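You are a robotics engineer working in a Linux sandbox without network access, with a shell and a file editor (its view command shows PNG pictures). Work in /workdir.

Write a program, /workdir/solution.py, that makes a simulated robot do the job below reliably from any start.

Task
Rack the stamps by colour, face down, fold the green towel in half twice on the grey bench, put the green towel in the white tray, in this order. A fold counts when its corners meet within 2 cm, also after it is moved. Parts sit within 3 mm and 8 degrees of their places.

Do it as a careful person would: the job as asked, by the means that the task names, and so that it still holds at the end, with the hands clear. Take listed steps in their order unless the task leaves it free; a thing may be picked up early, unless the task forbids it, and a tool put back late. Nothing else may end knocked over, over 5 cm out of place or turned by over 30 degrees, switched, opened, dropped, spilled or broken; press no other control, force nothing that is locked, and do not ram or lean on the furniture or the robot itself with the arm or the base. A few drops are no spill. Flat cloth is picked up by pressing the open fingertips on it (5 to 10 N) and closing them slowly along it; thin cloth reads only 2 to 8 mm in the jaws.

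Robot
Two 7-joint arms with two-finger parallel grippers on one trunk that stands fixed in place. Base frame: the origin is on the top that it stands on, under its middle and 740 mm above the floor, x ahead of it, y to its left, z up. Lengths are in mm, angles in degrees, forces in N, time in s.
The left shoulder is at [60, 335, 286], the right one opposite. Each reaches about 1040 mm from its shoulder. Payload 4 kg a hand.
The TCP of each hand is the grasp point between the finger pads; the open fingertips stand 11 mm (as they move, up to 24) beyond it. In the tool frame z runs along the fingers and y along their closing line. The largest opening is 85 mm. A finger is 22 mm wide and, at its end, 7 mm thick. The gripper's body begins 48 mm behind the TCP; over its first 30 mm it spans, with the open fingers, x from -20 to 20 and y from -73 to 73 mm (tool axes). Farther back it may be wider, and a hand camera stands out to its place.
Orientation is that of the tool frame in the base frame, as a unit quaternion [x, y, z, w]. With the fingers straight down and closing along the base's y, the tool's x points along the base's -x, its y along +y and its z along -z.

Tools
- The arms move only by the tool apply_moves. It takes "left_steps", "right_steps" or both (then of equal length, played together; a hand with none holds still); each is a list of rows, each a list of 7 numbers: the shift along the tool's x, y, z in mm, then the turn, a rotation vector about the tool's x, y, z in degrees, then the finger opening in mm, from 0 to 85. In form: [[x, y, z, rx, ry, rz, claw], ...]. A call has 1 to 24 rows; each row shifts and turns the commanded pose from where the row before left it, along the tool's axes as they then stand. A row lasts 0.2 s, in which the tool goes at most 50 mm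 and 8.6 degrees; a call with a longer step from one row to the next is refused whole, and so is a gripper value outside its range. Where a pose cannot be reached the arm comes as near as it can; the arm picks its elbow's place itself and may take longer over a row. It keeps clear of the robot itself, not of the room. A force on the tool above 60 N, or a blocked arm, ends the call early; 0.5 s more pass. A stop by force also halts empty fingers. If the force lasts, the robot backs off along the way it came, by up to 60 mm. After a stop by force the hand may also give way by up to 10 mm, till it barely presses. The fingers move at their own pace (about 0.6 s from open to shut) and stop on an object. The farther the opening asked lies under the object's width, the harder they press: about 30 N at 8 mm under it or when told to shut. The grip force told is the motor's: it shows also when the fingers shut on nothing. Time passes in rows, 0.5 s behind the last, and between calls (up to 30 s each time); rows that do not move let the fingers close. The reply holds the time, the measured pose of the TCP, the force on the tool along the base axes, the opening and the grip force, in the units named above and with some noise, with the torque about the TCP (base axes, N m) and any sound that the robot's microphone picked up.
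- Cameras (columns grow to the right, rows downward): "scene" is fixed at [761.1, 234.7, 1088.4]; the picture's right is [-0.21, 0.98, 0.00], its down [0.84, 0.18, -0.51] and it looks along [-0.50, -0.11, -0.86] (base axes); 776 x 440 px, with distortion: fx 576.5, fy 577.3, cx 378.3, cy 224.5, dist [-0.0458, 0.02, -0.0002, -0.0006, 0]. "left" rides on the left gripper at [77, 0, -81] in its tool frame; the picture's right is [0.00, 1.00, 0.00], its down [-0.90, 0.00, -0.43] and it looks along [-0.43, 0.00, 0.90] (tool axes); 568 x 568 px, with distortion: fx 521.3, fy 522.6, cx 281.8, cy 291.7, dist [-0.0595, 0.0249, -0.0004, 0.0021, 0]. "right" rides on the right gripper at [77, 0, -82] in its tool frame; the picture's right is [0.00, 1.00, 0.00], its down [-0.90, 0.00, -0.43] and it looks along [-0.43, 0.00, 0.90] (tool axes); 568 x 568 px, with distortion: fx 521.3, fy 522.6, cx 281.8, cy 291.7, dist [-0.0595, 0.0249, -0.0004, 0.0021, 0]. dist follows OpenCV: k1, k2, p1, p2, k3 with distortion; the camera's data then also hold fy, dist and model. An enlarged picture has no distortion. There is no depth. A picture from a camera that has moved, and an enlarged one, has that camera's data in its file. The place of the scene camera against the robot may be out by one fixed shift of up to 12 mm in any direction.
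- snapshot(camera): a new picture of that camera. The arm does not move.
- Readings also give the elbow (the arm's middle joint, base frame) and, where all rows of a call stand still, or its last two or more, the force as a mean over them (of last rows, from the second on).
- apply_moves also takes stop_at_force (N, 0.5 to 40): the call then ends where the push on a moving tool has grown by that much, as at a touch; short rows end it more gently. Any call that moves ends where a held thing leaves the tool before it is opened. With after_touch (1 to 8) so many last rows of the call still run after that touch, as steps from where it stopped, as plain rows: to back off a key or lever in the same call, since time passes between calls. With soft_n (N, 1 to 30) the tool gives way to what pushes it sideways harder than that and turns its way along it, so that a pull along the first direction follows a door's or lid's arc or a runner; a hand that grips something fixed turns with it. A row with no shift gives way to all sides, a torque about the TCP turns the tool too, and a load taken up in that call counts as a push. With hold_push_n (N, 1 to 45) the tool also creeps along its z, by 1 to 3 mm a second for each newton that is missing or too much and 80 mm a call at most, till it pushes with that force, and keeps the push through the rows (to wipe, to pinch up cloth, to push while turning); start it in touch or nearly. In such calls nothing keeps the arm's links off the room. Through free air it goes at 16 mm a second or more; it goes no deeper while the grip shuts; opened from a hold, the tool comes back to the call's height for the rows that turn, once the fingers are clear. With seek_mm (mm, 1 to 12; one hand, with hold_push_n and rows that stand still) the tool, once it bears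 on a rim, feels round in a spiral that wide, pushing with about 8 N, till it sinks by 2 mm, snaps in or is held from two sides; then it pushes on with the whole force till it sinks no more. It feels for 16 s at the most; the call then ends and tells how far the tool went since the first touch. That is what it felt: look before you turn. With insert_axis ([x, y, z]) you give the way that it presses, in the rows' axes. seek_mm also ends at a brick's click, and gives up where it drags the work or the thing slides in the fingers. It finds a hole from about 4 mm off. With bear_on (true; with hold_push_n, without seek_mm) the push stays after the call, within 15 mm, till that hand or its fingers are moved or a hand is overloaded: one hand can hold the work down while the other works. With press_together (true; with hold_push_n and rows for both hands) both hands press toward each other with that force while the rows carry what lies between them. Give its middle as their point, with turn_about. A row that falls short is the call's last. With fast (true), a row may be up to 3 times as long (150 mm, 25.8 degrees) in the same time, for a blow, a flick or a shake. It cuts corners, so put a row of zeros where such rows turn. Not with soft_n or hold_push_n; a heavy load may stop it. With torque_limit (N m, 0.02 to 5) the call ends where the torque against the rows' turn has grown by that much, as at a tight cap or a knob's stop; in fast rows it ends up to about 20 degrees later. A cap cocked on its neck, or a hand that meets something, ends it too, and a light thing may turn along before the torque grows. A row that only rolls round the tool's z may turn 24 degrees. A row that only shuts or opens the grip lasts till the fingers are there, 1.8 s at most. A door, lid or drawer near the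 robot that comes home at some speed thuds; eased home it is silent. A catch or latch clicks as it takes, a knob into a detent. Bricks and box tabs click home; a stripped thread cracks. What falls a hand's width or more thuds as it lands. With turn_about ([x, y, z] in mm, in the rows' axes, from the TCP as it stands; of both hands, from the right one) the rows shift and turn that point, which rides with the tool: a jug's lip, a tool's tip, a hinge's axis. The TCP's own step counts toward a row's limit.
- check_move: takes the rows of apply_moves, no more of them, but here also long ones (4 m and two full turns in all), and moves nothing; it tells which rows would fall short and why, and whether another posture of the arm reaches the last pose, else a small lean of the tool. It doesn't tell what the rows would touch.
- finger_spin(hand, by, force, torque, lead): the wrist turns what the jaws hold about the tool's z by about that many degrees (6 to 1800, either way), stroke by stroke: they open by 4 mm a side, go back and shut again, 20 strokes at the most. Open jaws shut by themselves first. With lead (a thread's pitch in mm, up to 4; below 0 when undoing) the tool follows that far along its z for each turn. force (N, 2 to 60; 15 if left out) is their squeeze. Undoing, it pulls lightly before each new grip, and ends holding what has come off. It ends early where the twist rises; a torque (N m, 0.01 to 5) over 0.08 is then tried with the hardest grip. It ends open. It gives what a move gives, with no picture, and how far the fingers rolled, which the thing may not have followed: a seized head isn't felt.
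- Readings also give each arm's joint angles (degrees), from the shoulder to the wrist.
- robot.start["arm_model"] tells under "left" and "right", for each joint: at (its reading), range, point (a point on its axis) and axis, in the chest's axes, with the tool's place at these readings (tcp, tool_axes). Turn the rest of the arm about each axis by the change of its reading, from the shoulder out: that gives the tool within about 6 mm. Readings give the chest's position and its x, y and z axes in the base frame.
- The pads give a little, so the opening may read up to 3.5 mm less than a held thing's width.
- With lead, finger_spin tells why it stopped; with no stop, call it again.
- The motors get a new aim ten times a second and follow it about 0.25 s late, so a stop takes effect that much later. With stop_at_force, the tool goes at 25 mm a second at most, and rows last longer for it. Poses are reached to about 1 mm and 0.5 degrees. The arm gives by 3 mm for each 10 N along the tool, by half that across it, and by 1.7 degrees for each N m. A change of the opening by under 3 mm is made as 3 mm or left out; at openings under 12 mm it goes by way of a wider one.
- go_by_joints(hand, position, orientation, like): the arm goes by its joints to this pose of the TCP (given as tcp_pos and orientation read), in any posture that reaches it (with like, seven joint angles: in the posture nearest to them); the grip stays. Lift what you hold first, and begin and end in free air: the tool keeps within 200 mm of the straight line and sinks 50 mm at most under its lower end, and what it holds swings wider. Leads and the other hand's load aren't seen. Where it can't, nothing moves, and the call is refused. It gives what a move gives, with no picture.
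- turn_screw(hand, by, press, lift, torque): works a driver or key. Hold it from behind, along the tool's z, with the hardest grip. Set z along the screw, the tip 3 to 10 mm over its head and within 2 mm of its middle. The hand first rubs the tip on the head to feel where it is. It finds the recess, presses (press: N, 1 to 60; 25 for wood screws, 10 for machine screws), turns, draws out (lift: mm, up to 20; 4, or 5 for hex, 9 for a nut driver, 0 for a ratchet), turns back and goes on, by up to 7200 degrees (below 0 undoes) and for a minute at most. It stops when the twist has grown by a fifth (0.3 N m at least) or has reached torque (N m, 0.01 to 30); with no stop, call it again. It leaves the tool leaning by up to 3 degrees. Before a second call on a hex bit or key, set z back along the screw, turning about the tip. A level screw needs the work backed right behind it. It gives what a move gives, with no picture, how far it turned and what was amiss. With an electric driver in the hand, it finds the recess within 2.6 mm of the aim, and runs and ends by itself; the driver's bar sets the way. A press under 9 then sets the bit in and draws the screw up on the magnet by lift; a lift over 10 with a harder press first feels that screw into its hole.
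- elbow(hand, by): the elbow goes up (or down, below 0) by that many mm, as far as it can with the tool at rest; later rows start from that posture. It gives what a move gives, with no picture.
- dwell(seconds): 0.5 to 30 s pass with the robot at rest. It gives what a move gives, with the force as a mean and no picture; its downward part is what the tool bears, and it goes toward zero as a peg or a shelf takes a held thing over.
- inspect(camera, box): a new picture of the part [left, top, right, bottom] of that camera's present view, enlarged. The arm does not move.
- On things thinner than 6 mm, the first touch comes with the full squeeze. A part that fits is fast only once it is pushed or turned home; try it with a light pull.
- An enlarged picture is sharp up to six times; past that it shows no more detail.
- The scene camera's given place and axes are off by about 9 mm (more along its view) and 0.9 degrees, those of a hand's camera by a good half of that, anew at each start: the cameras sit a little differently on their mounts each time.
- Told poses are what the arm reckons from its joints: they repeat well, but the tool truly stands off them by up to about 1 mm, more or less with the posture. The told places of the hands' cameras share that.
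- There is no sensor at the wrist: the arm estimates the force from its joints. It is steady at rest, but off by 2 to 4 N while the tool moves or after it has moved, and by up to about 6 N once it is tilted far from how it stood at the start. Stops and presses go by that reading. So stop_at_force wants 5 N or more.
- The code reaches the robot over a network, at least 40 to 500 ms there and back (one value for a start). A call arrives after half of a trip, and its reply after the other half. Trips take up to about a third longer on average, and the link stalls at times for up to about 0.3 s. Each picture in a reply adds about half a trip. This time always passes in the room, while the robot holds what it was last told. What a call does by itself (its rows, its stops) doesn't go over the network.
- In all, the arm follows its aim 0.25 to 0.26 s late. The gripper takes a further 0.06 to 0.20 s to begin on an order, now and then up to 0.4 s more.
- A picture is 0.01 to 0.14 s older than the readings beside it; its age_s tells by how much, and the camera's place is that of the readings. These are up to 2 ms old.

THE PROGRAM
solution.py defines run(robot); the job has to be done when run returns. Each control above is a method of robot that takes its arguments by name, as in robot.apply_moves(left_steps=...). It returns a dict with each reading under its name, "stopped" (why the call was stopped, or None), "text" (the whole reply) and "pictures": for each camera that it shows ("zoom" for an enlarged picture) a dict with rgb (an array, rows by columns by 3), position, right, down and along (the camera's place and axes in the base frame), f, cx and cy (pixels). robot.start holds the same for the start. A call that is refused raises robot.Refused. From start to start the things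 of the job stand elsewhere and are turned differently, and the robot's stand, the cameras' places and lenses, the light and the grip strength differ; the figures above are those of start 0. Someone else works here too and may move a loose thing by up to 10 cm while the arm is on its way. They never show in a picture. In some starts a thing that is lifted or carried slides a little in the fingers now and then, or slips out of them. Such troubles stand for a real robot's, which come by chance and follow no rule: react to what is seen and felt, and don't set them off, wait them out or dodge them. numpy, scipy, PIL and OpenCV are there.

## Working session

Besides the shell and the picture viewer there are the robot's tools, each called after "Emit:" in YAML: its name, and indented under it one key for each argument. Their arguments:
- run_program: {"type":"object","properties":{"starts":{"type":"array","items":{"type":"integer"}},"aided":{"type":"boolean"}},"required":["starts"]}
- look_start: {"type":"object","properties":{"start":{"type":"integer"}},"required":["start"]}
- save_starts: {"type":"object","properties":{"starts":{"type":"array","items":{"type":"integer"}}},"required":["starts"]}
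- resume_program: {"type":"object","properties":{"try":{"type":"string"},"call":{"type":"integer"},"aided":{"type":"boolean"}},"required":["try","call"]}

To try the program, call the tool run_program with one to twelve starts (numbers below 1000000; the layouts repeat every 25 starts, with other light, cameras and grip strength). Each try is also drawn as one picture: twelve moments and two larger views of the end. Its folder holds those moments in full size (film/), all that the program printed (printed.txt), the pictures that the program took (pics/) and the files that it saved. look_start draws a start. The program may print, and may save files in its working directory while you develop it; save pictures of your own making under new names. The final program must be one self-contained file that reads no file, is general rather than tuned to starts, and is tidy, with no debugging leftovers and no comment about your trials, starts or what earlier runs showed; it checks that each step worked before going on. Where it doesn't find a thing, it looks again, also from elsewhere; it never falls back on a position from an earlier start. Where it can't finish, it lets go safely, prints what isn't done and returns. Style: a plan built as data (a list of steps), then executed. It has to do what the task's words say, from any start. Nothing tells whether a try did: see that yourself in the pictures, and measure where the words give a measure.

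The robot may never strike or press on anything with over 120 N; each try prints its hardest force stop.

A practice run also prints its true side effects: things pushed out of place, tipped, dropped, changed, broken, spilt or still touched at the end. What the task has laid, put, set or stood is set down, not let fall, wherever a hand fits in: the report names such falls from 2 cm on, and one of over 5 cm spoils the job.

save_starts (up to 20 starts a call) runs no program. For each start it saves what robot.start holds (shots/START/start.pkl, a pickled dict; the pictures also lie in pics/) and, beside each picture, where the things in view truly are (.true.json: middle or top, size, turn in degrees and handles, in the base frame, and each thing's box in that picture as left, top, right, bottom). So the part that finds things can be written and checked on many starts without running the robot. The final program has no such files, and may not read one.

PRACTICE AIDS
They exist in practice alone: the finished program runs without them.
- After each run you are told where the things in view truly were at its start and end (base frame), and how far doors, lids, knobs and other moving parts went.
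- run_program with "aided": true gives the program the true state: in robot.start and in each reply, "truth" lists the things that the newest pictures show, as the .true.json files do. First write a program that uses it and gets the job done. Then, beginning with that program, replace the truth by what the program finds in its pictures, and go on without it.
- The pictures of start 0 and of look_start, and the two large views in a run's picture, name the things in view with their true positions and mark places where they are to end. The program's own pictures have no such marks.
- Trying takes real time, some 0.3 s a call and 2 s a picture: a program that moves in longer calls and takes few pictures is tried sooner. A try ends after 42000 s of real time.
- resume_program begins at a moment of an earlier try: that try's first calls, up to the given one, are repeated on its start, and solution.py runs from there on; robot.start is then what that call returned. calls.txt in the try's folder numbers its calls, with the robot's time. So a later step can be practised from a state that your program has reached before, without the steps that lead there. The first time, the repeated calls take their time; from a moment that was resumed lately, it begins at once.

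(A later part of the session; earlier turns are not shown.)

```bash
cd /workdir && cat src/40_towelvision.py src/90_plan.py src/00_head.py; cat layers.py lc.sh lg.sh mk.sh x1.py exp.py
```

```text
# ---------------------------------------------------------------- finding the towel, the tray and the bench's edge

CLOTH_LEVEL = 2.0

# A point where the towel's outline sticks out, the angle that the cloth fills there, and the way into it.
Tip = namedtuple("Tip", "place angle inward")


def greenness(view, grey):
    """For each pixel, how far green outweighs both red and blue, against the bench's grey."""
    logs = np.log((cv2.GaussianBlur(view.rgb, (0, 0), 1.0) / grey * np.mean(grey)) + 4).astype(np.float32)
    return logs[..., 1] - np.maximum(logs[..., 0], logs[..., 2])


class Shape:
    """The outline of the towel on the bench, as one or more pictures from above show it."""

    def __init__(self, views, grey, level=CLOTH_LEVEL):
        self.grid = Grid((-150, BENCH_LOW[1]), BENCH_HIGH + (130, 0), level, 1.0)
        seen, bare = np.zeros((2, *self.grid.shape), bool)
        self.shade = np.zeros(self.grid.shape)
        for view in views:
            sees = view.sees(self.grid.points)
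            self.shade[~seen] = np.log(view.sample(self.grid.points).sum(2) + 10)[~seen]
            seen |= sees
            bare |= sees & (view.sample(self.grid.points, greenness(view, grey)) < 0.065)
        green = ndimage.binary_closing(seen & ~bare, iterations=2)
        labels, _ = ndimage.label(ndimage.binary_opening(green))
        sizes = np.bincount(labels.ravel(), minlength=2)[1:]
        self.mask = ndimage.binary_fill_holes(labels == 1 + sizes.argmax())
        self.points = self.grid.points[self.mask] * (1, 1, 0)
        self.area = len(self.points) * self.grid.cell ** 2
        rim = self.mask & ~ndimage.binary_erosion(self.mask)
        hidden = ndimage.binary_dilation(~seen, iterations=3)
        self.outline = self.grid.points[rim & ~hidden] * (1, 1, 0)
        self.cut = self.grid.points[rim & hidden] * (1, 1, 0)

    def around(self, place, radius):
        """The angle that the cloth fills round a place, and the way into the middle of that cloth."""
        offsets = self.points - at_height(place, 0)
        near = offsets[length(offsets) < radius]
        return 360 * len(near) * self.grid.cell ** 2 / (np.pi * radius ** 2), unit(near.sum(0))

    def tips(self, radius=30):
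        size = 2 * int(radius / self.grid.cell) + 1
        disc = cv2.getStructuringElement(cv2.MORPH_ELLIPSE, (size, size)).astype(np.float32)
        free = (1 - cv2.filter2D(self.mask.astype(np.float32), -1, disc / disc.sum())) * self.mask
        places = [at_height(self.grid.points[at], 0) for at in peaks(free, 0.6, size * 0.7)]
        return [Tip(place, *self.around(place, radius)) for place in places
                if length(self.cut - place).min(initial=99) > 15]

    def flaws(self, place):
        """How unlike a flat, square corner the cloth round a tip is."""
        angles, ways = zip(*(self.around(place, radius) for radius in (25, 45, 70)))
        inner = ndimage.binary_erosion(self.mask & (length(self.grid.points - place) < 60), iterations=6)
        rumples = ndimage.gaussian_gradient_magnitude(self.shade, 1.5)[inner]
        return (np.abs(np.subtract(angles, 95)).mean() + 50 * length(ways[0] - ways[-1])
                + 500 * np.percentile(np.r_[rumples, 0.2], 95))

    def hem_strength(self, place, courses):
        """How plainly a hem runs across other cloth, from a corner along one of the courses."""
        inner = ndimage.binary_erosion(self.mask, iterations=7)
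        best = 0.0
        for course in courses:
            along, aside = np.meshgrid(np.arange(10, 260.0), np.arange(-9, 10.0), indexing="ij")
            points = place + along[..., None] * towards(course) + aside[..., None] * towards(course + 90)
            at = np.moveaxis(self.grid.index(points), -1, 0)
            line = ndimage.gaussian_filter(ndimage.map_coordinates(self.shade, at, order=1), (8, 1), order=(0, 2))
            crossing = ndimage.map_coordinates(inner, at, order=0).all(1)
            best = max(best, line[crossing, 3:-3][:90].max(1).sum())
        return best

    def crookedness(self, right, left):
        """How far the outline strays from a straight hem between two points, which has the cloth behind it."""
        ahead = np.cross(unit(left - right), UP)
        points = np.linspace(right, left, 30)[2:-2, None] + np.arange(-29.5, 30)[:, None] * ahead
        cloth = ndimage.map_coordinates(self.mask, np.moveaxis(self.grid.index(points), -1, 0), order=0)
        return np.abs(cloth.sum(1) - 30).max()

    def corner(self, outward, near=None):
        """Where the cloth (or the part of it near a place) sticks out farthest in a direction."""
        points = self.points if near is None else self.points[length(self.points - at_height(near, 0)) < 80]
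        if not len(points):
            raise Trouble("a corner of the towel is not where it should be")
        out = points @ unit(outward)
        return points[out > out.max() - 2].mean(0) + 2 * unit(outward)

    def is_folded(self, crease, size):
        """Whether the layers meet: then they fill a rectangle of a size, along and across the crease."""
        aside = np.cross(UP, crease)
        corners = np.array([[self.corner(end * crease + side * aside) for side in (1, -1)] for end in (1, -1)])
        width, depths = length(corners[1, 0] - corners[1, 1]), length(corners[0] - corners[1])
        log("fold is", width - size[0], depths - size[1], round(100 * self.area / size.prod()))
        return abs(width - size[0]) < 16 and np.abs(depths - size[1]).max() < 12 and self.area > 0.93 * size.prod()


def find_front_edge(view):
    """How far ahead the bench ends: the strongest step in colour that runs straight across the picture."""
    grid = Grid(view.origin - (110, 60, 0), view.origin + (130, 60, 0), 0, 0.5)
    step = ndimage.gaussian_filter(np.log(view.sample(grid.points) + 10), (1.5, 3, 0), order=(1, 0, 0))
    strength = np.median(length(step) * view.sees(grid.points), axis=1)
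    return grid.points[strength.argmax(), 0, 0]


def find_tray(view, grey):
    """The middle of the tray and the heading of its long sides, from a pale patch of its size."""
    grid = Grid(BENCH_LOW, BENCH_HIGH + 30, TRAY_HEIGHT, 2.0)
    pale = cv2.GaussianBlur((view.sample(grid.points) / grey).min(2), (0, 0), 0.7) * view.sees(grid.points)
    best, found = 30.0, None
    for level in np.arange(0.7, 2.0, 0.04):
        patches = cv2.morphologyEx((pale > level).astype(np.uint8), cv2.MORPH_CLOSE, np.ones((3, 3)))
        for contour in cv2.findContours(patches, cv2.RETR_LIST, cv2.CHAIN_APPROX_SIMPLE)[0]:
            area = cv2.contourArea(contour) * grid.cell ** 2
            if area < 0.5 * TRAY_SIZE.prod():
                continue
            box = grid.place(cv2.boxPoints(cv2.minAreaRect(contour))[:, ::-1])
            sides = sorted((box[1] - box[0], box[2] - box[1]), key=length, reverse=True)
            misfit = length(length(np.array(sides)) - TRAY_SIZE) + 50 * abs(1 - area / TRAY_SIZE.prod())
            if misfit < best:
                best, found = misfit, (at_height(box.mean(0), 0), wrapped(2 * heading(sides[0])) / 2)
    return found
# ---------------------------------------------------------------- the plan

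# After trouble in a step its recovery runs, and the plan goes on from the step whose action is its fallback.
Step = namedtuple("Step", "aim action recovery fallback tries")


def make_plan(arms):
    stamps, towel = StampWork(arms), TowelWork(arms)
    return [
        Step("find the rack", stamps.find_rack, arms.pause, stamps.find_rack, 3),
        Step("rack the stamps by colour, face down", stamps.rack_all, stamps.let_go, stamps.rack_all, 10),
        Step("check the rack", stamps.check_rack, stamps.raise_fallen, stamps.rack_all, 4),
        Step("find the bench's front edge", towel.find_edge, arms.pause, towel.find_edge, 3),
        Step("bring in the right hand", stamps.hand_over, arms.pause, stamps.hand_over, 3),
        Step("take the towel by a corner", towel.take_corner, towel.let_go, towel.take_corner, 8),
        Step("take the opposite corner", towel.take_diagonal, towel.let_go, towel.take_corner, 6),
        Step("take the towel by a short side", towel.take_short_side, towel.let_go, towel.take_corner, 8),
        Step("spread the towel", towel.spread, towel.let_go, towel.take_corner, 6),
        Step("take the towel's flat side", towel.take_hem, towel.let_go, towel.take_corner, 8),
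        Step("fold the towel in half", towel.fold_once, towel.let_go, towel.take_corner, 5),
        Step("fold the towel in half again", towel.fold_twice, towel.let_go, towel.take_corner, 4),
        Step("put the towel in the tray", towel.put_in_tray, towel.let_go, towel.take_corner, 3),
        Step("check the towel in the tray", towel.check_tray, towel.let_go, towel.check_tray, 2),
    ]


def execute(plan, troubles, at=0):
    """Works through a plan; gives the steps that are not done."""
    failures = [0] * len(plan)
    while at < len(plan):
        step = plan[at]
        mark(at, plan)  #dev
        try:
            step.action()
            at += 1
        except troubles as trouble:
            print(f"{step.aim}: {trouble}")
            log("TROUBLE", step.aim, trouble)
            try:
                step.recovery()
            except troubles as further:
                print(f"while letting go: {further}")
                log("TROUBLE2", further)
            failures[at] += 1
            if failures[at] >= step.tries:
                break
            at = [other.action for other in plan].index(step.fallback)
    return plan[at:]


def run(robot):
    for step in execute(make_plan(Arms(robot)), (Trouble, robot.Refused, ValueError, IndexError)):
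        print("not done:", step.aim)
"""Racks the stamps by colour, folds the towel in half twice and lays it in the tray."""
import copy
import itertools
from collections import namedtuple

import cv2
import numpy as np
from scipy import ndimage, optimize
from scipy.spatial.transform import Rotation

# The robot (mm, degrees).
HANDS = ("left", "right")
SIDE = {"left": 1, "right": -1}
SHOULDER = {hand: np.array([60.0, 330.0 * SIDE[hand], 286.0]) for hand in HANDS}
UPPER_ARM, FOREARM, WRIST = 420.8, 314.4, 309.5
CAMERA_AT = np.array([77.0, 0.0, -81.0])
CAMERA_LEAN = 25.5
FINGERS_DOWN = Rotation.from_quat([0, 1, 0, 0])
RESTING_PLACE = {"left": (440, 560, 180), "right": (520, -210, 180)}
WIDE = 85.0
UP = np.array([0.0, 0.0, 1.0])

# The fixed bench, which has a wall along its right edge, and the sizes of the parts.
BENCH_LOW, BENCH_HIGH = np.array([-245.0, -445.0]), np.array([445.0, 745.0])
STAMP_RADIUS, STAMP_HEIGHT, DIE_HEIGHT = 11.0, 50.0, 9.0
RACK_HEIGHT, RACK_PITCH, RING_RADIUS, RING_MIDDLE = 30.0, 44.0, 18.0, 15.3
HOLE_DEPTH = 22.0
TOWEL_WIDTH, TOWEL_LENGTH = 290.0, 385.0
TRAY_SIZE, TRAY_HEIGHT, TRAY_FLOOR = np.array([280.0, 230.0]), 30.0, 4.0

Pose = namedtuple("Pose", "position rotation")


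class Trouble(Exception):
    """A step did not work as it should."""


def unit(v):
    v = np.asarray(v, float)
    return v / np.maximum(np.linalg.norm(v, axis=-1, keepdims=True), 1e-9)


def length(v):
    return np.linalg.norm(v, axis=-1)


def at_height(place, z):
    return np.array([place[0], place[1], z], float)


def heading(v):
    return float(np.degrees(np.arctan2(v[1], v[0])))


def towards(degrees):
    return np.array([np.cos(np.radians(degrees)), np.sin(np.radians(degrees)), 0.0])


def wrapped(degrees):
    return (degrees + 180) % 360 - 180
import glob,re,sys,json,numpy as np
np.set_printoptions(precision=1,suppress=True,linewidth=220)
R=[]
for f in sorted(sum((glob.glob(f'/workdir/runs/{p}*/log.txt') for p in sys.argv[1:]),[])):
    st={}; step=None
    for l in open(f):
        m=re.search(r'STEP (\d+)',l)
        if m: step=int(m.group(1))
        m=re.search(r'\] (fold|in tray) .*T(\[\[.*\]\])',l)
        if m: st[min(step,12)]=np.array(json.loads(m.group(2)),float)
        m=re.search(r'\] ends .*T(\[\[.*\]\])',l)
        if m and step==10: E=np.array(json.loads(m.group(1)),float)
    if 11 not in st: continue
    lo=[i for i in range(4) if E[i,2]<60]; hi=[i for i in range(4) if i not in lo]
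    o=[min(lo,key=lambda i:E[i,0]),min(hi,key=lambda i:E[i,0]),max(hi,key=lambda i:E[i,0]),max(lo,key=lambda i:E[i,0])]
    a,b=st[10][o],st[11][o]; c=st.get(12,st[11]*np.nan)[o]; c=np.c_[c[:,1],-c[:,0],c[:,2]]
    sp=lambda p:np.linalg.norm(p[:,None]-p,axis=2).max()
    r=np.r_[a[1]-a[0],a[2]-a[3],(b[1:]-b[0]).ravel(),(c[1:]-c[0]).ravel(),sp(b),sp(c)]; R.append(r)
    fmt=lambda r:' | '.join(' '.join(f'{v:3.0f}' for v in r[k:k+3]) for k in range(0,26,3))
    print(f[14:17],f[23:-8].rjust(3),fmt(r))
print('        f1 back     | f1 front    | f2 L2       | L3          | L4          | tray L2     | L3          | L4')
print('mean   ',fmt(np.nanmean(R,0))); print('sd     ',fmt(np.nanstd(R,0)))
#!/bin/bash
# lc.sh RUNPREFIX [pattern]: compact towel log
./lg.sh $1 5 ${3:-170} | grep "start\|${2:-kite\|stretched\|triangle\|hem}\|TROUBLE\|CRASH\|NOT DONE" | sed -E 's/np.int64//; s/[()]//g; s/ 0\]/]/g'
#!/bin/bash
# lg.sh RUNGLOB [fromstep] [width]: towel part of the logs
for f in /workdir/runs/$1*/log.txt; do echo "#### $f" | cut -d/ -f4; sed -n "/STEP ${2:-5} /,\$p" $f | grep -v "^chest\|^left_\|^right_\|STEP" | sed -E 's/\.0\b//g; s/([0-9])\.( |,|\])/\1\2/g; s/(\.[0-9])[0-9]+/\1/g; s/ +/ /g; s/\[ /[/g; s/^\[([0-9]+) [^]]*\]/\1/' | cut -c1-${3:-200}; done
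#!/bin/bash
# development build: sources + spy + experiment
cd /workdir; (for f in src/[0-9]*.py dbg.py ${1:-exp.py}; do cat $f; echo; echo; done) > solution.py; python3 -m py_compile solution.py
CYCLES = 8
def run(robot):
    import traceback
    robot = Spy(robot); arms = Arms(robot); plan = make_plan(arms); at = 0
    if "RESUME" in globals():
        robot.n, at, state = RESUME; arms.reading = robot.dwell(seconds=0.5)
        for k, d in _pickle.loads(state).items(): vars(owners(plan)[k]).update(d)
    try:
        if "prepare" in globals(): prepare(robot, arms, plan)
        if "ONCE" in globals(): plan = [s._replace(tries=1) if k > 4 else s for k, s in enumerate(plan)]
        for step in execute(plan, (Trouble, robot.Refused, ValueError, IndexError), at)[:1]: log("NOT DONE", step.aim)
    except KeyboardInterrupt: log("CUT")
    except Exception: log("CRASH", traceback.format_exc()[-700:])
    finally: robot.save(mount=arms.mount, grey=arms.grey, marks=MARKS)
```

```bash
cd /workdir && python3 layers.py 045; cat src/05_motion.py
```

```text
045 149  -7 -11   6 |   9  27   6 |  -8 -10   5 |  -8  -4  11 |  11 -27  22 |  -7 -11   3 |  -9  -7  10 |  18 -26  21 |  37  38
045 150  -1   7   2 |   2   5   1 |  -2   7   3 |  -7  10   6 |   7  10   6 |  -4   5   1 |  -7   7   3 |   7   6   7 |  14  15
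045 151  -4  -5   0 |   2  -7   2 |  -1  -2   2 | -16  -6   2 | -16   0   3 |  -3  -3   1 | -14  -8   2 | -15  -6   4 |  17  17
045 157   0   6   5 |  -1   9   0 |  -1   4   2 |  -1   1   8 |   7  -3   7 |  -1   3   3 |   0   1   7 |  20   4   2 |  12  21
045 159  -4  -7   3 |  -1   1   5 |   1  -4   2 |   0  -2   7 |   5  -4  11 |  -1  -3   1 |  -4  -1   7 |  16   0   9 |  13  20
045 163  -7  -7   0 |   2  -1   1 |  -4  -7   1 |  -4  -2  14 |   6   2   8 |  -5  -6   1 |  -6  -2  11 |   3   1   7 |  15  13
045 166   1   3  13 |  -3   0   2 |  -4   3   7 |   0   4   8 |   2   3   9 |  -4   1   7 |  -2   1   8 |   2   0   9 |  10   9
045 167  12 -16  20 |  -1   8   2 |  18 -21   5 |   0  10  10 |   6   0  22 |  20 -26   6 |  -3   1  19 |   6  -8  26 |  36  38
045 168   3   8   7 |   1   2   2 |   2   7   0 |   0  13   1 |  11  15   9 |  -1   4   1 |  -1  13   1 |   8  15  10 |  21  20
045 170   0  -4   9 |   1  -2   5 |  -1  -3   3 |  -4   1   5 |   1   5   8 |  -3  -3   4 |  -6  -2   6 |   0   0   7 |  10   9
045 173  -3   2   6 |  11  10   9 |  -3   2   3 |   0   7   4 |  20  -9   5 |  -3   1   5 |  -1   5   6 |  20 -13   5 |  26  28
        f1 back     | f1 front    | f2 L2       | L3          | L4          | tray L2     | L3          | L4
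mean     -1  -2   6 |   2   5   3 |  -0  -2   3 |  -4   3   7 |   5  -1  10 |  -1  -3   3 |  -5   1   7 |   8  -2  10 |  19  21
sd        5   8   6 |   4   9   3 |   6   8   2 |   5   6   4 |   8  10   6 |   7   8   2 |   4   6   5 |  10  10   7 |   9  10
# ---------------------------------------------------------------- arms

def attitude(yaw, pitch=0.0, roll=0.0):
    """Fingers down, leaning by pitch so that the wrist lies towards yaw; the camera is opposite."""
    return Rotation.from_euler("ZYX", [yaw, pitch, roll], degrees=True) * FINGERS_DOWN


def angles_of(rotation):
    """A hand's yaw, and its leans about the base's x and y."""
    return (rotation * FINGERS_DOWN.inv()).as_euler("zxy", degrees=True)


def tips_at(place, yaw, lean=(0.0, 0.0), opening=0.0):
    """The pose with the middle of the fingertips at a place; the wrist leans towards x and y by lean."""
    rotation = Rotation.from_euler("YX", [lean[0], -lean[1]], degrees=True) * attitude(yaw)
    return Pose(np.asarray(place, float) - rotation.apply(UP * tip_reach(opening)), rotation)


def looking_at(point, distance, yaw, pitch=CAMERA_LEAN, roll=0.0):
    """The pose from which the hand's camera has the point in the middle of its picture."""
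    rotation = attitude(yaw, pitch, roll)
    sight = np.array([-np.sin(np.radians(CAMERA_LEAN)), 0, np.cos(np.radians(CAMERA_LEAN))])
    return Pose(np.asarray(point, float) - rotation.apply(CAMERA_AT + distance * sight), rotation)


def raised(pose, height):
    return Pose(pose.position + height * UP, pose.rotation)


def turned(rotation, degrees):
    return Rotation.from_rotvec(degrees * UP, degrees=True) * rotation


def wrist_of(pose):
    return pose.position - pose.rotation.apply(WRIST * UP)


def posture(hand, pose):
    """The joint angles that reach a pose with the elbow up."""
    wrist = wrist_of(pose) - SHOULDER[hand]
    bend = np.arccos(np.clip((wrist @ wrist - UPPER_ARM ** 2 - FOREARM ** 2) / (2 * UPPER_ARM * FOREARM), -1, 1))
    lean = (np.arctan2(length(wrist[:2]), wrist[2])
            - np.arctan2(FOREARM * np.sin(bend), UPPER_ARM + FOREARM * np.cos(bend)))
    forearm = Rotation.from_euler("ZY", [np.radians(heading(wrist)), lean + bend])
    rest = (forearm.inv() * pose.rotation * Rotation.from_rotvec(np.pi * UP)).as_euler("ZYZ", degrees=True)
    if abs(rest[0]) > 100:
        rest = [wrapped(rest[0] + 180), -rest[1], wrapped(rest[2] + 180)]
    side = SIDE[hand]
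    return np.array([-side * heading(wrist), np.degrees(lean), 0.0, np.degrees(bend),
                     side * rest[0], rest[1], side * rest[2]])


def ease(hand, pose):
    """How many degrees a pose leaves before a joint's end or an awkward posture."""
    q = posture(hand, pose)
    return min(q[1], q[3] - 20, 143 - q[3], 100 - abs(q[4]), q[5] - 8, 115 - q[5], 165 - abs(q[6]))


def turn_between(hand, start, goal, last_joint=None):
    """The change of yaw and leans between two poses, the way round that the last joint allows."""
    turn = wrapped(angles_of(goal.rotation) - angles_of(start.rotation))
    before, after = posture(hand, start), posture(hand, goal)
    if last_joint is not None:
        before[6] = last_joint + wrapped(before[6] - last_joint)
    expected = -SIDE[hand] * (after - before)[[0, 6]].sum()
    turn[0] += 360 * round((expected - turn[0]) / 360)
    return turn


def between(start, goal, turn, part):
    return Pose(start.position + part * (goal.position - start.position),
                Rotation.from_euler("zxy", angles_of(start.rotation) + part * turn, degrees=True) * FINGERS_DOWN)


def roomy(hand, pose):
    """The pose, moved away from the shoulder where the upper arm would stand upright and the elbow swing."""
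    q = posture(hand, pose)
    return Pose(pose.position + 6 * max(0, 12 - q[1]) * towards(-SIDE[hand] * q[0]), pose.rotation)


def tip_reach(opening):
    """How far the fingertips stand beyond the TCP: they advance as they shut."""
    return float(np.interp(opening, [0, 20, 40, 60, 85], [24.0, 23.6, 22.0, 18.5, 11.0]))


def hand_spheres(opening):
    """Spheres (x, y, z, radius in the tool frame) that fill the fingers, and the rest of the hand."""
    tip, half = tip_reach(opening), opening / 2
    fingers = [(x, side * (half + r), tip - back, r) for side in (-1, 1) for x in (-7, 0, 7)
               for back, r in ((3.5, 3.5), (12, 4.5), (22, 5.5), (32, 7))]
    rest = [(0, side * y, z, r) for side in (-1, 1)
            for y, z, r in ((half + 14, tip - 50, 16), (half / 2 + 34, -60, 22))]
    rest += [(0, 0, -80, 36), (0, 0, -120, 42), (84, 0, -94, 24), (-50, 0, -100, 24), (0, 0, -WRIST, 66)]
    rest += [(60, y, -165, 26) for y in (-30, 0, 30)] + [(0, 0, z, 46) for z in (-170, -215, -260)]
    return np.array(fingers, float), np.array(rest, float)


def fixed_posts(hand):
    """The pole and the other arm's base, as upright cylinders (x, y, radius, height)."""
    x, y = SHOULDER[hand][:2]
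    return [(0, 0, 62, 170), (0, 0, 25, 1500), (x, -y, 48, 230), (x, -y, 64, 760)]


def clearance(pose, opening, posts):
    """The least gap between the hand and the wall or upright cylinders."""
    posts, gaps = np.array(posts, float), []
    for spheres, spare in zip(hand_spheres(opening), (0, 4)):
        points = pose.position + pose.rotation.apply(spheres[:, :3])
        beside = length(points[:, None, :2] - posts[:, :2]) - posts[:, 2]
        above = points[:, None, 2] - posts[:, 3]
        apart = np.where((beside > 0) & (above > 0), np.hypot(beside, above), np.maximum(beside, above))
        apart = np.minimum(apart.min(1), points[:, 1] - BENCH_LOW[1])
        gaps.append((apart - spheres[:, 3]).min() - spare)
    return min(gaps)


class Arms:
    """Moves the hands through poses given in the base frame, and takes the pictures."""

    def __init__(self, robot):
        self.robot = robot
        self.reading = robot.start
        self.grip = {hand: WIDE for hand in HANDS}
        self.mount = {camera: np.zeros(6) for camera in (*HANDS, "scene")}
        self.grey = {}
        self.posts = []

    def pose(self, hand):
        return Pose(np.array(self.reading[hand + "_tcp_pos"], float),
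                    Rotation.from_quat(self.reading[hand + "_orientation"]))

    def tips(self, hand):
        pose = self.pose(hand)
        return pose.position + pose.rotation.apply(UP * tip_reach(self.opening(hand)))

    def opening(self, hand):
        return self.reading[hand + "_grip_width"]

    def force(self, hand):
        return np.array(self.reading[hand + "_wrist_force"], float)

    def shifted(self, hand, shift):
        pose = self.pose(hand)
        return Pose(pose.position + shift, pose.rotation)

    def pause(self):
        """Lets the arms come to rest, and reads them again."""
        self.reading = self.robot.dwell(seconds=0.5)

    def look(self, camera):
        self.pause()
        fingers = (self.pose(camera), self.opening(camera)) if camera in HANDS else None
        return View(self.robot.snapshot(camera=camera)["pictures"][camera], self.mount[camera], fingers)

    def look_closely(self, point, reach):
        """The scene camera's enlarged picture of the bench round a point."""
        scene = self.look("scene")
        self.grey["scene"] = bench_grey(scene)
        rim = np.clip(scene.pixels(circle_points(point, [reach])[:, 0]), 0, scene.rgb.shape[1::-1]).astype(int)
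        return View(self.robot.inspect(camera="scene", box=np.r_[rim.min(0), rim.max(0)].tolist())["pictures"]["zoom"])

    def follow(self, paths, grips=None, **options):
        """Plays one pose (and opening) a row for each hand given; tells why it stopped, if it did.

        Beside the wall the calls are short, and the right elbow is brought back whenever it drifts out."""
        rows = {}
        for hand, path in paths.items():
            openings = np.broadcast_to((grips or {}).get(hand, self.grip[hand]), len(path))
            rows[hand] = [np.r_[a.rotation.inv().apply(b.position - a.position),
                                (a.rotation.inv() * b.rotation).as_rotvec(degrees=True), opening].tolist()
                          for a, b, opening in zip([self.pose(hand), *path], path, openings)]
            self.grip[hand] = float(openings[-1])
        by_wall = not options and any(wrist_of(pose)[1] < BENCH_LOW[1] + 345 for pose in paths.get("right", ()))
        batch = 6 if by_wall else 24
        for first in range(0, len(next(iter(rows.values()))), batch):
            if "right" in rows and self.reading["right_elbow"][1] < BENCH_LOW[1] + 110:
                self.reading = self.robot.elbow(hand="right", by=150)
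                log("elbow off wall", self.reading["right_elbow"])
            steps = {hand + "_steps": rows[hand][first:first + batch] for hand in rows}
            self.reading = self.robot.apply_moves(**steps, **options)
            if self.reading["stopped"]:
                break
        return self.reading["stopped"]

    def turn_to(self, hand, goal):
        return turn_between(hand, self.pose(hand), goal, self.reading[hand + "_joint angles"][6])

    def push(self, goals, step=40.0, grips=None, **options):
        """Goes straight from goal to goal (a pose or a list of them for each hand), at most step mm a row.

        grips gives one opening for a hand, or one for each goal. Tells why it stopped, if it did."""
        ways = {hand: [goal] if isinstance(goal, Pose) else list(goal) for hand, goal in goals.items()}
        paths, counts = {hand: [] for hand in ways}, []
        for ends in zip(*ways.values()):
            legs = [(path[-1], end, turn_between(hand, path[-1], end)) if path
                    else (self.pose(hand), end, self.turn_to(hand, end))
                    for (hand, path), end in zip(paths.items(), ends)]
            counts.append(1 + int(max(max(length(b.position - a.position) / step, length(turn) / 6.5)
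                                      for a, b, turn in legs)))
            for path, leg in zip(paths.values(), legs):
                path += [between(*leg, part) for part in np.linspace(0, 1, counts[-1] + 1)[1:]]
        openings = {hand: np.repeat(np.broadcast_to(grip, len(counts)), counts) for hand, grip in (grips or {}).items()}
        watch(self, paths)  #dev
        return self.follow(paths, openings, **options)

    def move(self, goals, step=40.0, grips=None):
        """Goes straight to the goals through free air."""
        stopped = self.push(goals, step, grips)
        if stopped:
            raise Trouble(stopped)
        for hand, goal in goals.items():
            goal = goal if isinstance(goal, Pose) else goal[-1]
            if self.miss(hand, goal) > 15:
                log(self.pose(hand).position, self.reading[hand + "_joint angles"], self.reading["text"].split("chest axes")[1][60:])
                raise Trouble(f"the {hand} hand did not get to {goal.position.round()}")

    def raise_elbow(self, hand):
        """Brings an elbow that has drifted sideways back to the top."""
        if abs(self.reading[hand + "_joint angles"][2]) > 35:
            self.reading = self.robot.elbow(hand=hand, by=150)
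            log("elbow", hand, self.reading[hand + "_joint angles"][:3])

    def travel(self, hand, goal, opening=WIDE, step=45.0):
        """Goes to a pose over the things on the bench; next to the wall or a post, the hand turns out in the open."""
        self.raise_elbow(hand)
        start, turn = self.pose(hand), self.turn_to(hand, goal)
        way = [roomy(hand, between(start, goal, turn, part)) for part in (0.25, 0.5, 0.75)] + [goal]
        gaps = [clearance(between(start, goal, turn, part), opening, fixed_posts(hand))
                for part in np.linspace(0, 1, 20)]
        if min(gaps) < min(25, gaps[0] - 1, gaps[-1] - 1):
            middle = np.clip((start.position + goal.position) / 2, (280, -180, 0), (450, 330, 0))
            middle[2] = max(start.position[2], goal.position[2]) + 10
            way = [roomy(hand, Pose(middle, pose.rotation)) for pose in (start, *way)] + [goal]
        stopped = self.push({hand: way}, step, {hand: opening})
        if stopped:
            raise Trouble(stopped)
        if self.miss(hand, goal) > 15:
            log("travel fell short", hand, goal.position, self.reading[hand + "_joint angles"])
            self.push({hand: self.shifted(hand, 80 * UP)})
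            self.swing(hand, raised(goal, 80))
            self.move({hand: goal})

    def look_down(self, hand, point, distance):
        """A picture of a point from above, from the easy pose that takes the least turning."""
        def merit(pose):
            room = min(ease(hand, pose), clearance(pose, WIDE, fixed_posts(hand)) / 2, 15)
            return room - abs(self.turn_to(hand, pose)[0]) / 50 + length(angles_of(pose.rotation)[1:]) / 5

        poses = [looking_at(point, distance, yaw, pitch) for yaw in range(0, 360, 15) for pitch in (CAMERA_LEAN, 12)]
        self.travel(hand, max(poses, key=merit))
        return self.look(hand)

    def miss(self, hand, goal):
        """How far a hand stands from a pose, in mm or degrees."""
        pose = self.pose(hand)
        return max(length(pose.position - goal.position), np.degrees((pose.rotation.inv() * goal.rotation).magnitude()))

    def settle(self, hand, goal):
        """Goes to a pose close by and corrects what the motors leave over."""
        for _ in range(4):
            self.pause()
            if self.miss(hand, goal) < 0.5:
                break
            self.move({hand: goal}, 10)

    def set_grip(self, grips, rows=1):
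        """Changes the openings evenly over so many rows, with the hands at rest."""
        ramps = {hand: np.linspace(min(self.opening(hand), WIDE), grips[hand], rows + 1)[1:].clip(0, WIDE)
                 for hand in grips}
        self.follow({hand: [self.pose(hand)] * rows for hand in grips}, ramps)

    def swing(self, hand, goal):
        """Goes to a pose high in free air by the joints, ending with the elbow up."""
        self.reading = self.robot.go_by_joints(
            hand=hand, position=goal.position.tolist(), orientation=goal.rotation.as_quat().tolist(),
            like=posture(hand, goal).tolist())
        if self.reading["stopped"]:
            raise Trouble(self.reading["stopped"])

    def rest(self, hand):
        """Takes an empty hand up and out of the other's way, and sets its elbow right if it has wandered."""
        goal = tips_at(RESTING_PLACE[hand], 135 * SIDE[hand])
        if self.miss(hand, goal) > 15:
            height = self.tips(hand)[2]
            if height < 95:
                self.move({hand: self.shifted(hand, (110 - height) * UP)}, 25, {hand: max(self.grip[hand], 30)})
            self.travel(hand, goal)
        if np.abs(posture(hand, goal) - self.reading[hand + "_joint angles"]).max() > 60:
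            log("re-swing", hand, self.reading[hand + "_joint angles"])
            self.swing(hand, goal)
```

```bash
cd /workdir; for s in 149 167 173; do ./lg.sh 045_start$s 9 230; done
```

```text
045_start149
344 hem [(1.6), ([345, -121, 0]), ([433, 155, 0]), np.int64(25), [124.2, 96.8]] T[[261,-76,3],[293,181,2],[432,157,1],[348,-107,1]]
344 TROUBLE take the towel's flat side the towel does not lie flat
351 tip [173 -53 0] 43 11 0
351 tip [187 174 0] 14 0 0
351 tip [432 154 0] 10 0 0
351 tip [342 -122 0] 41 0 0
351 tip [292 185 0] 74 0 40
352 elbow right [97.9, 18.8, 25.8]
356 pinch right [433 156 0] -143.2 103.2 10.5 0 T[[261,-76,3],[293,181,2],[432,157,1],[348,-107,1]]
358 level [0.0 -0.2 -0.0] [-1.3 -0.7 -1 ] [0.1, -0.2, 0.0]
359 shut [-0.2 -0.2 -0.1] [0.6 -2.2 6.5] [1.6 0.1 1.6] 2.9
362 hold [2.9]
371 kite [336 161 0] 437.7 107.7 25.6 T[[335,161,5],[283,-59,1],[304,-289,26],[275,-60,6]]
372 elbow left [89.5, 19.2, 30.2]
375 pinch left [335 163 0] -66.0 105.5 112.6 0 T[[335,161,5],[283,-59,1],[304,-289,26],[275,-60,6]]
377 level [0.0 -0.1 -0.1] [0.8 -0.7 2.3] [0.2, 0.1, 0.1]
378 shut [-0.3 0.2 0.5 ] [-2.2 -0.9 13.1] [-0.7 -1.6 1.2] 2.3
381 hold [2.3, 2.9]
382 stretched 406 430.0 [-0.3 -2.1 2.6] [-1.2 -1.9 -1.1]
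382 hold [2.3, 2.9]
388 hold [2.3, 2.9]
391 top left [394 163 0] False 7.4
391 top right [403 22 0] False 0.5
398 triangle left [405 167 0] 223.6 T[[218,306,30],[405,168,1],[233,-170,15],[398,3,23]]
398 lean [184, 239, 270, 144, 165, 180, -1, -21, -52]
402 pinch right [405 168 0] -158.9 101.3 22.1 0 T[[214,308,21],[405,167,1],[233,-170,15],[398,3,23]]
404 level [-0.0 0.1 -0.0] [-1.2 -0.5 0.4] [0.0, -0.2, -0.0]
405 shut [-0.1 -0.6 -0.0] [-1.1 -1.3 9.5] [1.5 2.5 1.3 ] 0
406 [stop] stopped in row 2 (right hand): the held thing left the tool; the commanded pose is now the measured one
412 pinch right [410 168 0] -167.6 87.3 22.1 0 T[[214,308,21],[410,167,1],[257,-168,1],[399,3,23]]
414 level [-0.2 -0.1 -0.0] [-0.6 -0.3 0.7] [-0.0, -0.1, -0.0]
415 shut [-0.5 0 0.1] [-2.4 -0.6 9.9] [-0.8 3.6 1.4] 2.9
418 [stop] stopped in row 6 (right hand): the force on the tool changed by as much as was asked; the commanded pose now l
418 stretched 203 207.5 [2.7 -2.4 1.5] [-5.3 1 -0.8]
418 hold [2.3, 2.9]
420 hold [2.3, 2.9]
421 spread T[[394,179,401],[397,-60,407],[472,-84,77],[440,102,56]]
423 hold [2.3, 2.9]
424 spread T[[268,181,30],[273,-60,32],[388,-133,5],[394,142,24]]
431 hem [(1.5), ([388, -135, 0]), ([409, 142, 0]), np.int64(6), [91.0, 125.2]] T[[331,159,4],[284,-53,17],[388,-133,5],[394,142,24]]
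431 TROUBLE take the towel's flat side the towel does not lie flat
438 tip [386 -134 0] 10 0 0
438 tip [210 175 0] 40 0 0
438 tip [232 -120 0] 55 5 40
438 tip [409 142 0] 59 0 40
439 elbow right [110.2, 18, 41.2]
445 pinch right [389 -134 0] 128.4 85.0 308.0 0 T[[331,159,4],[284,-53,17],[388,-133,5],[394,142,24]]
447 level [-0.1 0.0 0.1] [-0.6 -0.3 -0.6] [0.1, -0.1, -0.0]
448 shut [-0 0.2 0.0] [0.3 -0.7 9.5] [0.2 0.8 1.4] 2.9
451 hold [2.3]
460 kite [294 143 0] 417.6 105.5 39.8 T[[295,143,7],[226,72,1],[309,-298,42],[366,-54,12]]
461 elbow left [90.4, 20, 31.7]
465 pinch left [296 145 0] -123.1 100.4 58.3 -10 T[[295,143,7],[226,72,1],[309,-298,42],[366,-54,12]]
467 level [-0.2 0.2 -0.3] [0.8 -0.4 -0.4] [0.1, 0.2, 0.1]
468 shut [0.5 -0.2 0.1] [-0.2 -0.8 7.5] [2.0 0.4 2.8] 3.2
471 hold [2.9, 2.3]
472 stretched 389 429.6 [1.1 -3 2.4] [-1.4 0.2 -1 ]
472 hold [2.9, 2.3]
478 hold [2.9, 2.3]
481 top left [408 -20 0] True 0.3
481 top right [408 -20 0] False 0.4
487 triangle right [427 -13 0] 239.6 T[[195,301,4],[288,177,1],[235,-167,36],[423,1,21]]
487 lean [202, 127, 52, 130, 47, -21, 66, 15, -43]
491 pinch left [433 -7 0] 154.5 134.8 351.5 0 T[[195,301,4],[288,177,1],[234,-166,36],[424,1,21]]
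493 level [-0 -0 -0.1] [0 0.9 0.5] [0.0, -0.0, 0.1]
494 shut [0.1 -0.2 0.2] [-2.5 -0.5 11.9] [-0.0 -3.1 1.3 ] 4.8
497 stretched 229 232.1 [-5.5 -4.8 -0.7] [3.5 4 -1.2]
497 hold [2, 2.3]
501 hold [1.6, 2.3]
502 spread T[[336,230,71],[413,-39,38],[398,-81,407],[402,184,409]]
504 hold [1.6, 2.3]
505 spread T[[379,231,1],[390,-61,3],[266,-82,39],[276,185,37]]
512 hem [(0.2), ([392, -60, 0]), ([379, 230, 0]), np.int64(4), [93.6, 91.4]] T[[379,231,1],[390,-61,3],[309,-76,13],[306,196,21]]
515 press [((2.9), (1.1)), ((2.8), (-1.6))]
516 pressed [((1.8), (10.5)), ((2.1), (8.7))]
521 slid {'left': ([462.8, 177.6, 0 ]), 'right': ([463.7 , -113.9, 0 ])} T[[464,179,-3],[462,-112,3],[375,-126,16],[390,148,21]]
524 face [([0.7, -1.9, 4 ]), ([-1.2, -2.1, 0.2])]
524 hold [1.6, 1.6]
529 hold [1.6, 1.6]
531 hold [1.6, 1.6]
535 ends {'left': ([438.3, 126.1, 0 ]), 'right': ([152.1, 136.6, 0 ])} 286.3 T[[449,19,143],[157,21,143],[153,138,1],[428,117,1]]
536 hold [1.6, 1.6]
543 fold T[[439,149,7],[147,129,7],[154,140,1],[430,122,1]]
543 fold is -1.7 [2.8 -1.6] 104
547 press [((5.3), (0.7)), ((5.6), (0.3))]
548 pressed [((4.3), (8.7)), ((3.7), (9))]
553 slid {'left': ([463.3, 138.3, 0 ]), 'right': ([462.5, -48.0, 0 ])} T[[463,141,5],[166,136,7],[173,147,1],[452,123,-15]]
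556 face [([-1.6, -0.7, 8.4]), ([-2.8, -0.1, 2.7])]
556 hold [3.6, 2.3]
557 hold [3.2, 2.3]
561 ends {'left': ([185.7, 151.5, 0 ]), 'right': ([169.4, -41.0, 0 ])} 193.2 T[[264,133,118],[178,142,7],[186,153,1],[267,116,103]]
562 hold [3.6, 2.9]
567 elbow left [56.6, 18.2, 45.4]
572 fold T[[177,149,12],[177,143,6],[185,153,1],[196,126,23]]
572 fold is 6.4 [7.5 5.2] 109
575 [ease] left 4 5 [283 124 32] [36 31 0 138 -45 9 -76]
576 press [((9.3), (1.4)), ((8.9), (-0.5))]
577 pressed [((5.8), (9.8)), ((4.8), (9))]
582 slid {'left': ([463.8, 140.6, 0 ]), 'right': ([464.8, -47.8, 0 ])} T[[313,142,11],[313,135,5],[321,146,1],[335,122,22]]
592 tray (([245, 504, 0]), 0) (([250, 511, 0]), 0)
593 elbow left [-3.1, 11.9, 29.7]
595 [ease] left 6 8 [478 46 24] [23 84 0 26 -20 116 65]
598 face [([-3.1, -1.5, 7.5])]
598 hold [5.6]
601 hold [4.8]
609 tray None (([250, 509, 0]), 0)
610 elbow left [-88, 17.6, -35.1]
613 fold T[[160,432,15],[164,434,8],[153,441,5],[179,459,26]]
613 fold is 4.6 [6.5 -1.2] 104
045_start167
376 hem [(0.3), ([411, -62, 0]), ([386, 226, 0]), np.int64(5), [97.7, 93.0]] T[[292,-90,17],[276,190,5],[387,226,1],[412,-63,1]]
379 press [((3.2), (2.7)), ((2.4), (0.4))]
380 pressed [((2.1), (8.7)), ((2), (9.9))]
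385 slid {'left': ([461.0, 173.5, 0 ]), 'right': ([454.6, -112.7, 0 ])} T[[344,-129,17],[351,152,5],[463,178,-4],[460,-113,-11]]
386 press [((2.5), (2.8)), ((2.8), (0.2))]
387 pressed [((1.8), (10.5)), ((1.9), (11.2))]
392 slid {'left': ([459.6, 172.0, 0 ]), 'right': ([456.2, -113.2, 0 ])} T[[353,-131,17],[356,151,5],[465,177,-11],[462,-111,-18]]
395 face [([-0.1, -2.5, 6.7]), ([0.4, -1.2, -1.2])]
395 hold [2, 2.4]
400 hold [2, 2.4]
402 hold [2, 2.4]
406 ends {'left': ([439.3, 133.3, 0 ]), 'right': ([144.8, 122.5, 0 ])} 294.6 T[[146,119,6],[439,134,1],[449,19,151],[165,20,125]]
407 hold [2, 2.4]
411 elbow left [11.2, 27.7, -23.8]
418 fold T[[146,121,1],[439,137,1],[438,145,3],[158,105,21]]
418 fold is 1.8 [5.6 -6.7] 104
422 press [((5.7), (1.4)), ((5.7), (-0.4))]
423 pressed [((4.3), (8)), ((3.8), (8.9))]
428 slid {'left': ([462.3, 134.3, 0 ]), 'right': ([463.3, -53.3, 0 ])} T[[166,132,2],[464,127,-2],[463,136,1],[176,117,21]]
431 face [([0.1, -2.3, 5.8]), ([0.3, -0.3, 1.4])]
431 hold [2.4, 2.8]
432 hold [2.4, 2.8]
436 ends {'left': ([169.7, 127.3, 0 ]), 'right': ([168.3, -52.8, 0 ])} 180.1 T[[169,126,2],[267,125,115],[266,134,115],[180,110,21]]
437 hold [2.4, 2.8]
442 elbow left [43, 14.7, 22]
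447 fold T[[170,125,1],[176,125,23],[170,135,11],[188,104,6]]
447 fold is 8.0 [4.1 4.8] 110
450 [ease] left 4 5 [276 113 32] [39 31 0 138 -45 9 -83]
451 press [((9.1), (1.7)), ((9), (-0.3))]
452 pressed [((6), (8.3)), ((4.5), (8.5))]
457 slid {'left': ([461.5, 132.9, 0 ]), 'right': ([463.3, -58.3, 0 ])} T[[317,129,1],[323,128,22],[316,138,11],[335,107,6]]
467 tray (([227, 511, 0]), 0) (([250, 510, 0]), 0)
468 elbow left [7.8, 11.5, 45.2]
470 [ease] left 7 9 [478 37 24] [24 85 0 23 -21 117 64]
471 [ease] left 6 8 [468 37 18] [24 83 0 29 -20 114 65]
473 face [([0.9, -3.1, 7.4])]
473 hold [6]
476 hold [4.8]
484 tray None (([251, 509, 0]), 0)
487 fold T[[159,443,5],[167,449,31],[158,440,24],[185,463,11]]
487 fold is 8.2 [5.1 0.7] 107
045_start173
393 hem [(0.4), ([397, -61, 0]), ([377, 227, 0]), np.int64(7), [101.0, 94.5]] T[[378,230,1],[398,-60,1],[302,-74,19],[296,162,2]]
396 press [((3.5), (1.9)), ((2.9), (-0.3))]
397 pressed [((2), (12.6)), ((2), (8.3))]
402 slid {'left': ([463.3, 177.3, 0 ]), 'right': ([462.8, -113.6, 0 ])} T[[465,179,-1],[464,-115,-5],[367,-120,19],[377,118,2]]
405 face [([1.7, -1.5, 2.1]), ([-3.6, 0.6, 4.7])]
405 hold [2, 2]
410 hold [1.5, 2]
412 hold [1.5, 2]
416 ends {'left': ([433.4, 132.2, 0 ]), 'right': ([148.2, 126.7, 0 ])} 285.2 T[[448,19,143],[162,20,149],[150,127,1],[426,120,24]]
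417 hold [1.5, 2]
421 elbow left [9.3, 28.8, -27.4]
425 fold T[[438,134,22],[148,134,7],[151,132,1],[427,124,13]]
425 fold is 8.9 [5.8 5.8] 106
430 press [((5.3), (1.9)), ((5.2), (0.3))]
431 pressed [((4.5), (11.2)), ((3.9), (9.9))]
436 slid {'left': ([462.3, 128.3, 0 ]), 'right': ([464.3, -60.3, 0 ])} T[[460,133,15],[165,131,8],[168,129,1],[450,119,10]]
439 face [([1.2, 0.2, 3 ]), ([-2.1, 0 , -0.3])]
439 hold [2.8, 2.8]
440 hold [2.8, 2.4]
444 ends {'left': ([168.9, 127.5, 0 ]), 'right': ([173.7, -66.3, 0 ])} 193.8 T[[266,131,119],[170,129,7],[172,127,1],[267,117,103]]
445 hold [2.8, 2.8]
450 elbow left [55.1, 16.3, 36]
455 fold T[[171,134,5],[168,129,4],[171,127,1],[191,118,6]]
455 fold is 9.6 [2.5 2.1] 110
458 [ease] left 4 5 [275 114 32] [39 31 0 138 -46 9 -85]
459 press [((8.9), (1.8)), ((9.2), (-1.4))]
460 pressed [((6.1), (9.4)), ((4.6), (9.4))]
465 slid {'left': ([465.3, 130.3, 0 ]), 'right': ([463.8, -56.8, 0 ])} T[[319,137,6],[315,132,4],[318,130,1],[338,120,6]]
475 tray (([250, 514, 0]), 0) (([249, 511, 0]), 0)
476 elbow left [10.7, 15.5, 50.4]
478 [ease] left 6 8 [478 37 24] [24 85 0 23 -21 118 64]
479 [ease] left 6 8 [468 37 18] [24 83 0 29 -20 114 65]
481 face [([0.8, -1.9, 6.1])]
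481 hold [6.4]
484 hold [4.8]
492 tray None (([250, 511, 0]), 0)
495 fold T[[151,441,11],[155,439,10],[156,442,5],[169,462,10]]
495 fold is 5.9 [1.5 0.0] 105
```

```bash
cd /workdir && cat pics2.py load.py dbg.py
```

```text
# pics2.py cols size RUN:n,n,n RUN:n,n ...: tile of chosen pictures
exec(open('/workdir/load.py').read())
a=sys.argv; s=int(a[2]); ims=[]
for spec in a[3:]:
    r,ns=spec.split(':'); d,vs=shots(r if '_' in r else r.replace('/','_start'))
    for n in ns.split(','):
        lo,hi=(n.split('-')*2)[:2]
        for v in vs:
            if int(lo)<=v.n<=int(hi) and v.rgb.shape[:2]!=(440,776):
                im=Image.fromarray(v.rgb.astype('uint8')); im.thumbnail((s,s)) if max(im.size)>s else None; ImageDraw.Draw(im).text((4,4),f'{r[-3:]} {v.n}',fill=(255,0,0)); ims.append(im)
tile(ims,int(a[1]))
import glob,pickle,sys,time,json
for f in sorted(glob.glob('/workdir/src/[0-9]*.py')): exec(compile(open(f).read(),f,'exec'))
np.set_printoptions(precision=2,suppress=True,linewidth=200)
exec(open('/workdir/dbg.py').read())
from PIL import Image, ImageDraw
def shots(run):
    d=pickle.load(open(f'/workdir/runs/{run}/shots.pkl','rb')); out=[]
    for s in d['shots']:
        c=s['cam']; L=s['last']; f=(Pose(np.array(L[c+'_tcp_pos'],float),Rotation.from_quat(L[c+'_orientation'])),L[c+'_grip_width']) if c in HANDS else None
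        v=View(s['pic'],d['mount'][c],f); v.cam=c; v.n=s['n']; v.tag=s['tag']; v.last=L; v.truth={t['name']:t for t in s['truth'] or []}; out.append(v)
    return d,out
def draw_shape(sh,views,low,high,marks=(),marks2=(),cell=1.0):
    g=Grid(low,high,3,cell); im=np.zeros(g.shape+(3,))
    for v in views[::-1]: m=v.sees(g.points); im[m]=v.sample(g.points)[m]
    im=Image.fromarray(im.clip(0,255).astype('uint8')); d=ImageDraw.Draw(im)
    for P,c in ((sh.outline,(255,255,0)),(sh.cut,(255,0,255))):
        for p in g.index(P): d.point((p[1],p[0]),fill=c)
    for M,c in ((marks,(255,0,0)),(marks2,(0,0,255))):
        for p in M: i=g.index(p); d.ellipse([i[1]-3,i[0]-3,i[1]+3,i[0]+3],outline=c,width=2)
    return im
def tile(ims,cols,out='/workdir/view/a.png'):
    w=max(i.width for i in ims); h=max(i.height for i in ims); M=Image.new('RGB',(cols*w,h*((len(ims)+cols-1)//cols)))
    for k,i in enumerate(ims): M.paste(i,((k%cols)*w,(k//cols)*h))
    M.save(out)
# ---- development only
import pickle as _pickle, time as _time
np.set_printoptions(precision=2, suppress=True, linewidth=220)
class Spy:
    cur = None
    def __init__(s, robot):
        s._r = robot; s.start = robot.start; s.Refused = robot.Refused; s.n = 0; s.shots = []; s.last = robot.start; s.truth = robot.start.get('truth'); Spy.cur = s; s.tag = ''; s.t0 = _time.time()
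        s.logf = open('log.txt', 'w')
    def __getattr__(s, name):
        f = getattr(s._r, name)
        def call(**kw):
            r = f(**kw); s.n += 1
            if 'left_tcp_pos' in r: s.last = r
            if 'right_elbow' in r and r['right_elbow'][1] < -345 and name != 'dwell': log('  [wall]', r['right_elbow'], r['right_tcp_pos'])
            if r.get('stopped'): log('  [stop]', r['stopped'][:110])
            for k in r:
                if 'sound' in k or 'hear' in k: log('  [sound]', k, r[k])
            for c, p in (r.get('pictures') or {}).items():
                s.truth = r.get('truth')
                s.shots.append(dict(n=s.n, cam=kw.get('camera', c), kind=c, tag=s.tag, pic=p, truth=r.get('truth'), last={k: v for k, v in s.last.items() if k not in ('pictures', 'text', 'truth')}))
            return r
        return call
    def save(s, **extra):
        _pickle.dump(dict(shots=s.shots, **extra), open('shots.pkl', 'wb')); s.logf.flush()
def log(*a):
    s = Spy.cur
    if s is None: print(*a); return
    print(f"[{s.n} {s.last.get('t')}s {_time.time()-s.t0:.0f}]", *[str(x).replace('array', '').replace('np.float64', '').replace('\n', '') for x in a], file=s.logf, flush=True)
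def thing(name):
    return next((t for t in (Spy.cur.truth or []) if t['name'].startswith(name)), None)
def watch(arms, paths):
    for h, path in paths.items():
        e = [ease(h, p) for p in path]; k = int(np.argmin(e)); q = arms.reading[h + "_joint angles"]
        if e[k] < 2: log("  [ease]", h, k, len(e), path[k].position.round(), posture(h, path[k]).round())
        if abs(q[2]) > 75 or q[1] < 0: log("  [joints]", h, q)
def towel():
    t = thing("green towel"); return t and "T" + str(np.array(t["own_corners"]).astype(int).tolist()).replace(" ", "")
def peek(arms, half=230, at=None):
    r = arms.robot; v = View(r.start0["pictures"]["scene"]) if "start0" in vars(r) else None
    if v is None: r.start0 = r.snapshot(camera="scene"); v = View(r.start0["pictures"]["scene"])
    P = np.array(at if at is not None else arms.tips("left") * (1, 1, 0.5) - (0, 50, 0), float); u = v.pixels(P); k = v.focal[0] * half / length(P - v.origin); H, W = v.rgb.shape[:2]
    r.inspect(camera="scene", box=[int(max(0, u[0] - k)), int(max(0, u[1] - k)), int(min(W, u[0] + k)), int(min(H, u[1] + k))]); return towel()
MARKS = []
def owners(plan):
    o = {type(s.action.__self__).__name__: s.action.__self__ for s in plan if hasattr(s.action, "__self__")}; o["Arms"] = o["StampWork"].arms; return o
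def mark(at, plan):
    log("STEP", at, plan[at].aim); Spy.cur.tag = at
    MARKS.append((Spy.cur.n, at, _pickle.dumps({k: {a: b for a, b in vars(o).items() if a not in ("arms", "robot", "reading", "hold")} for k, o in owners(plan).items()})))
    if at > globals().get("LAST", 99) or sum(m[1] == 5 for m in MARKS) > globals().get("CYCLES", 99): raise KeyboardInterrupt
def side_pose(target, hand="left", dist=480):
    best = None; sight = np.array([-np.sin(np.radians(CAMERA_LEAN)), 0, np.cos(np.radians(CAMERA_LEAN))])
    for az in (30, 45, 60, 75, 90):
        for el in (15, 30):
            for roll in (0, 90, 180, 270):
                r = attitude(az * SIDE[hand], 90 - el + CAMERA_LEAN) * Rotation.from_rotvec(sight * roll, degrees=True)
                p = Pose(np.array(target, float) - r.apply(CAMERA_AT + dist * sight), r); e = min(ease(hand, p), 10) - el / 10
                if best is None or e > best[0]: best = (e, p, az, el, roll)
    return best
```

```bash
cd /workdir; python3 pics2.py 4 400 045/149:532-535,540-543,569-572 045/173:413-416,422-425,452-455 045/167:403-406,415-418,444-447
```

```text
(no output)
```

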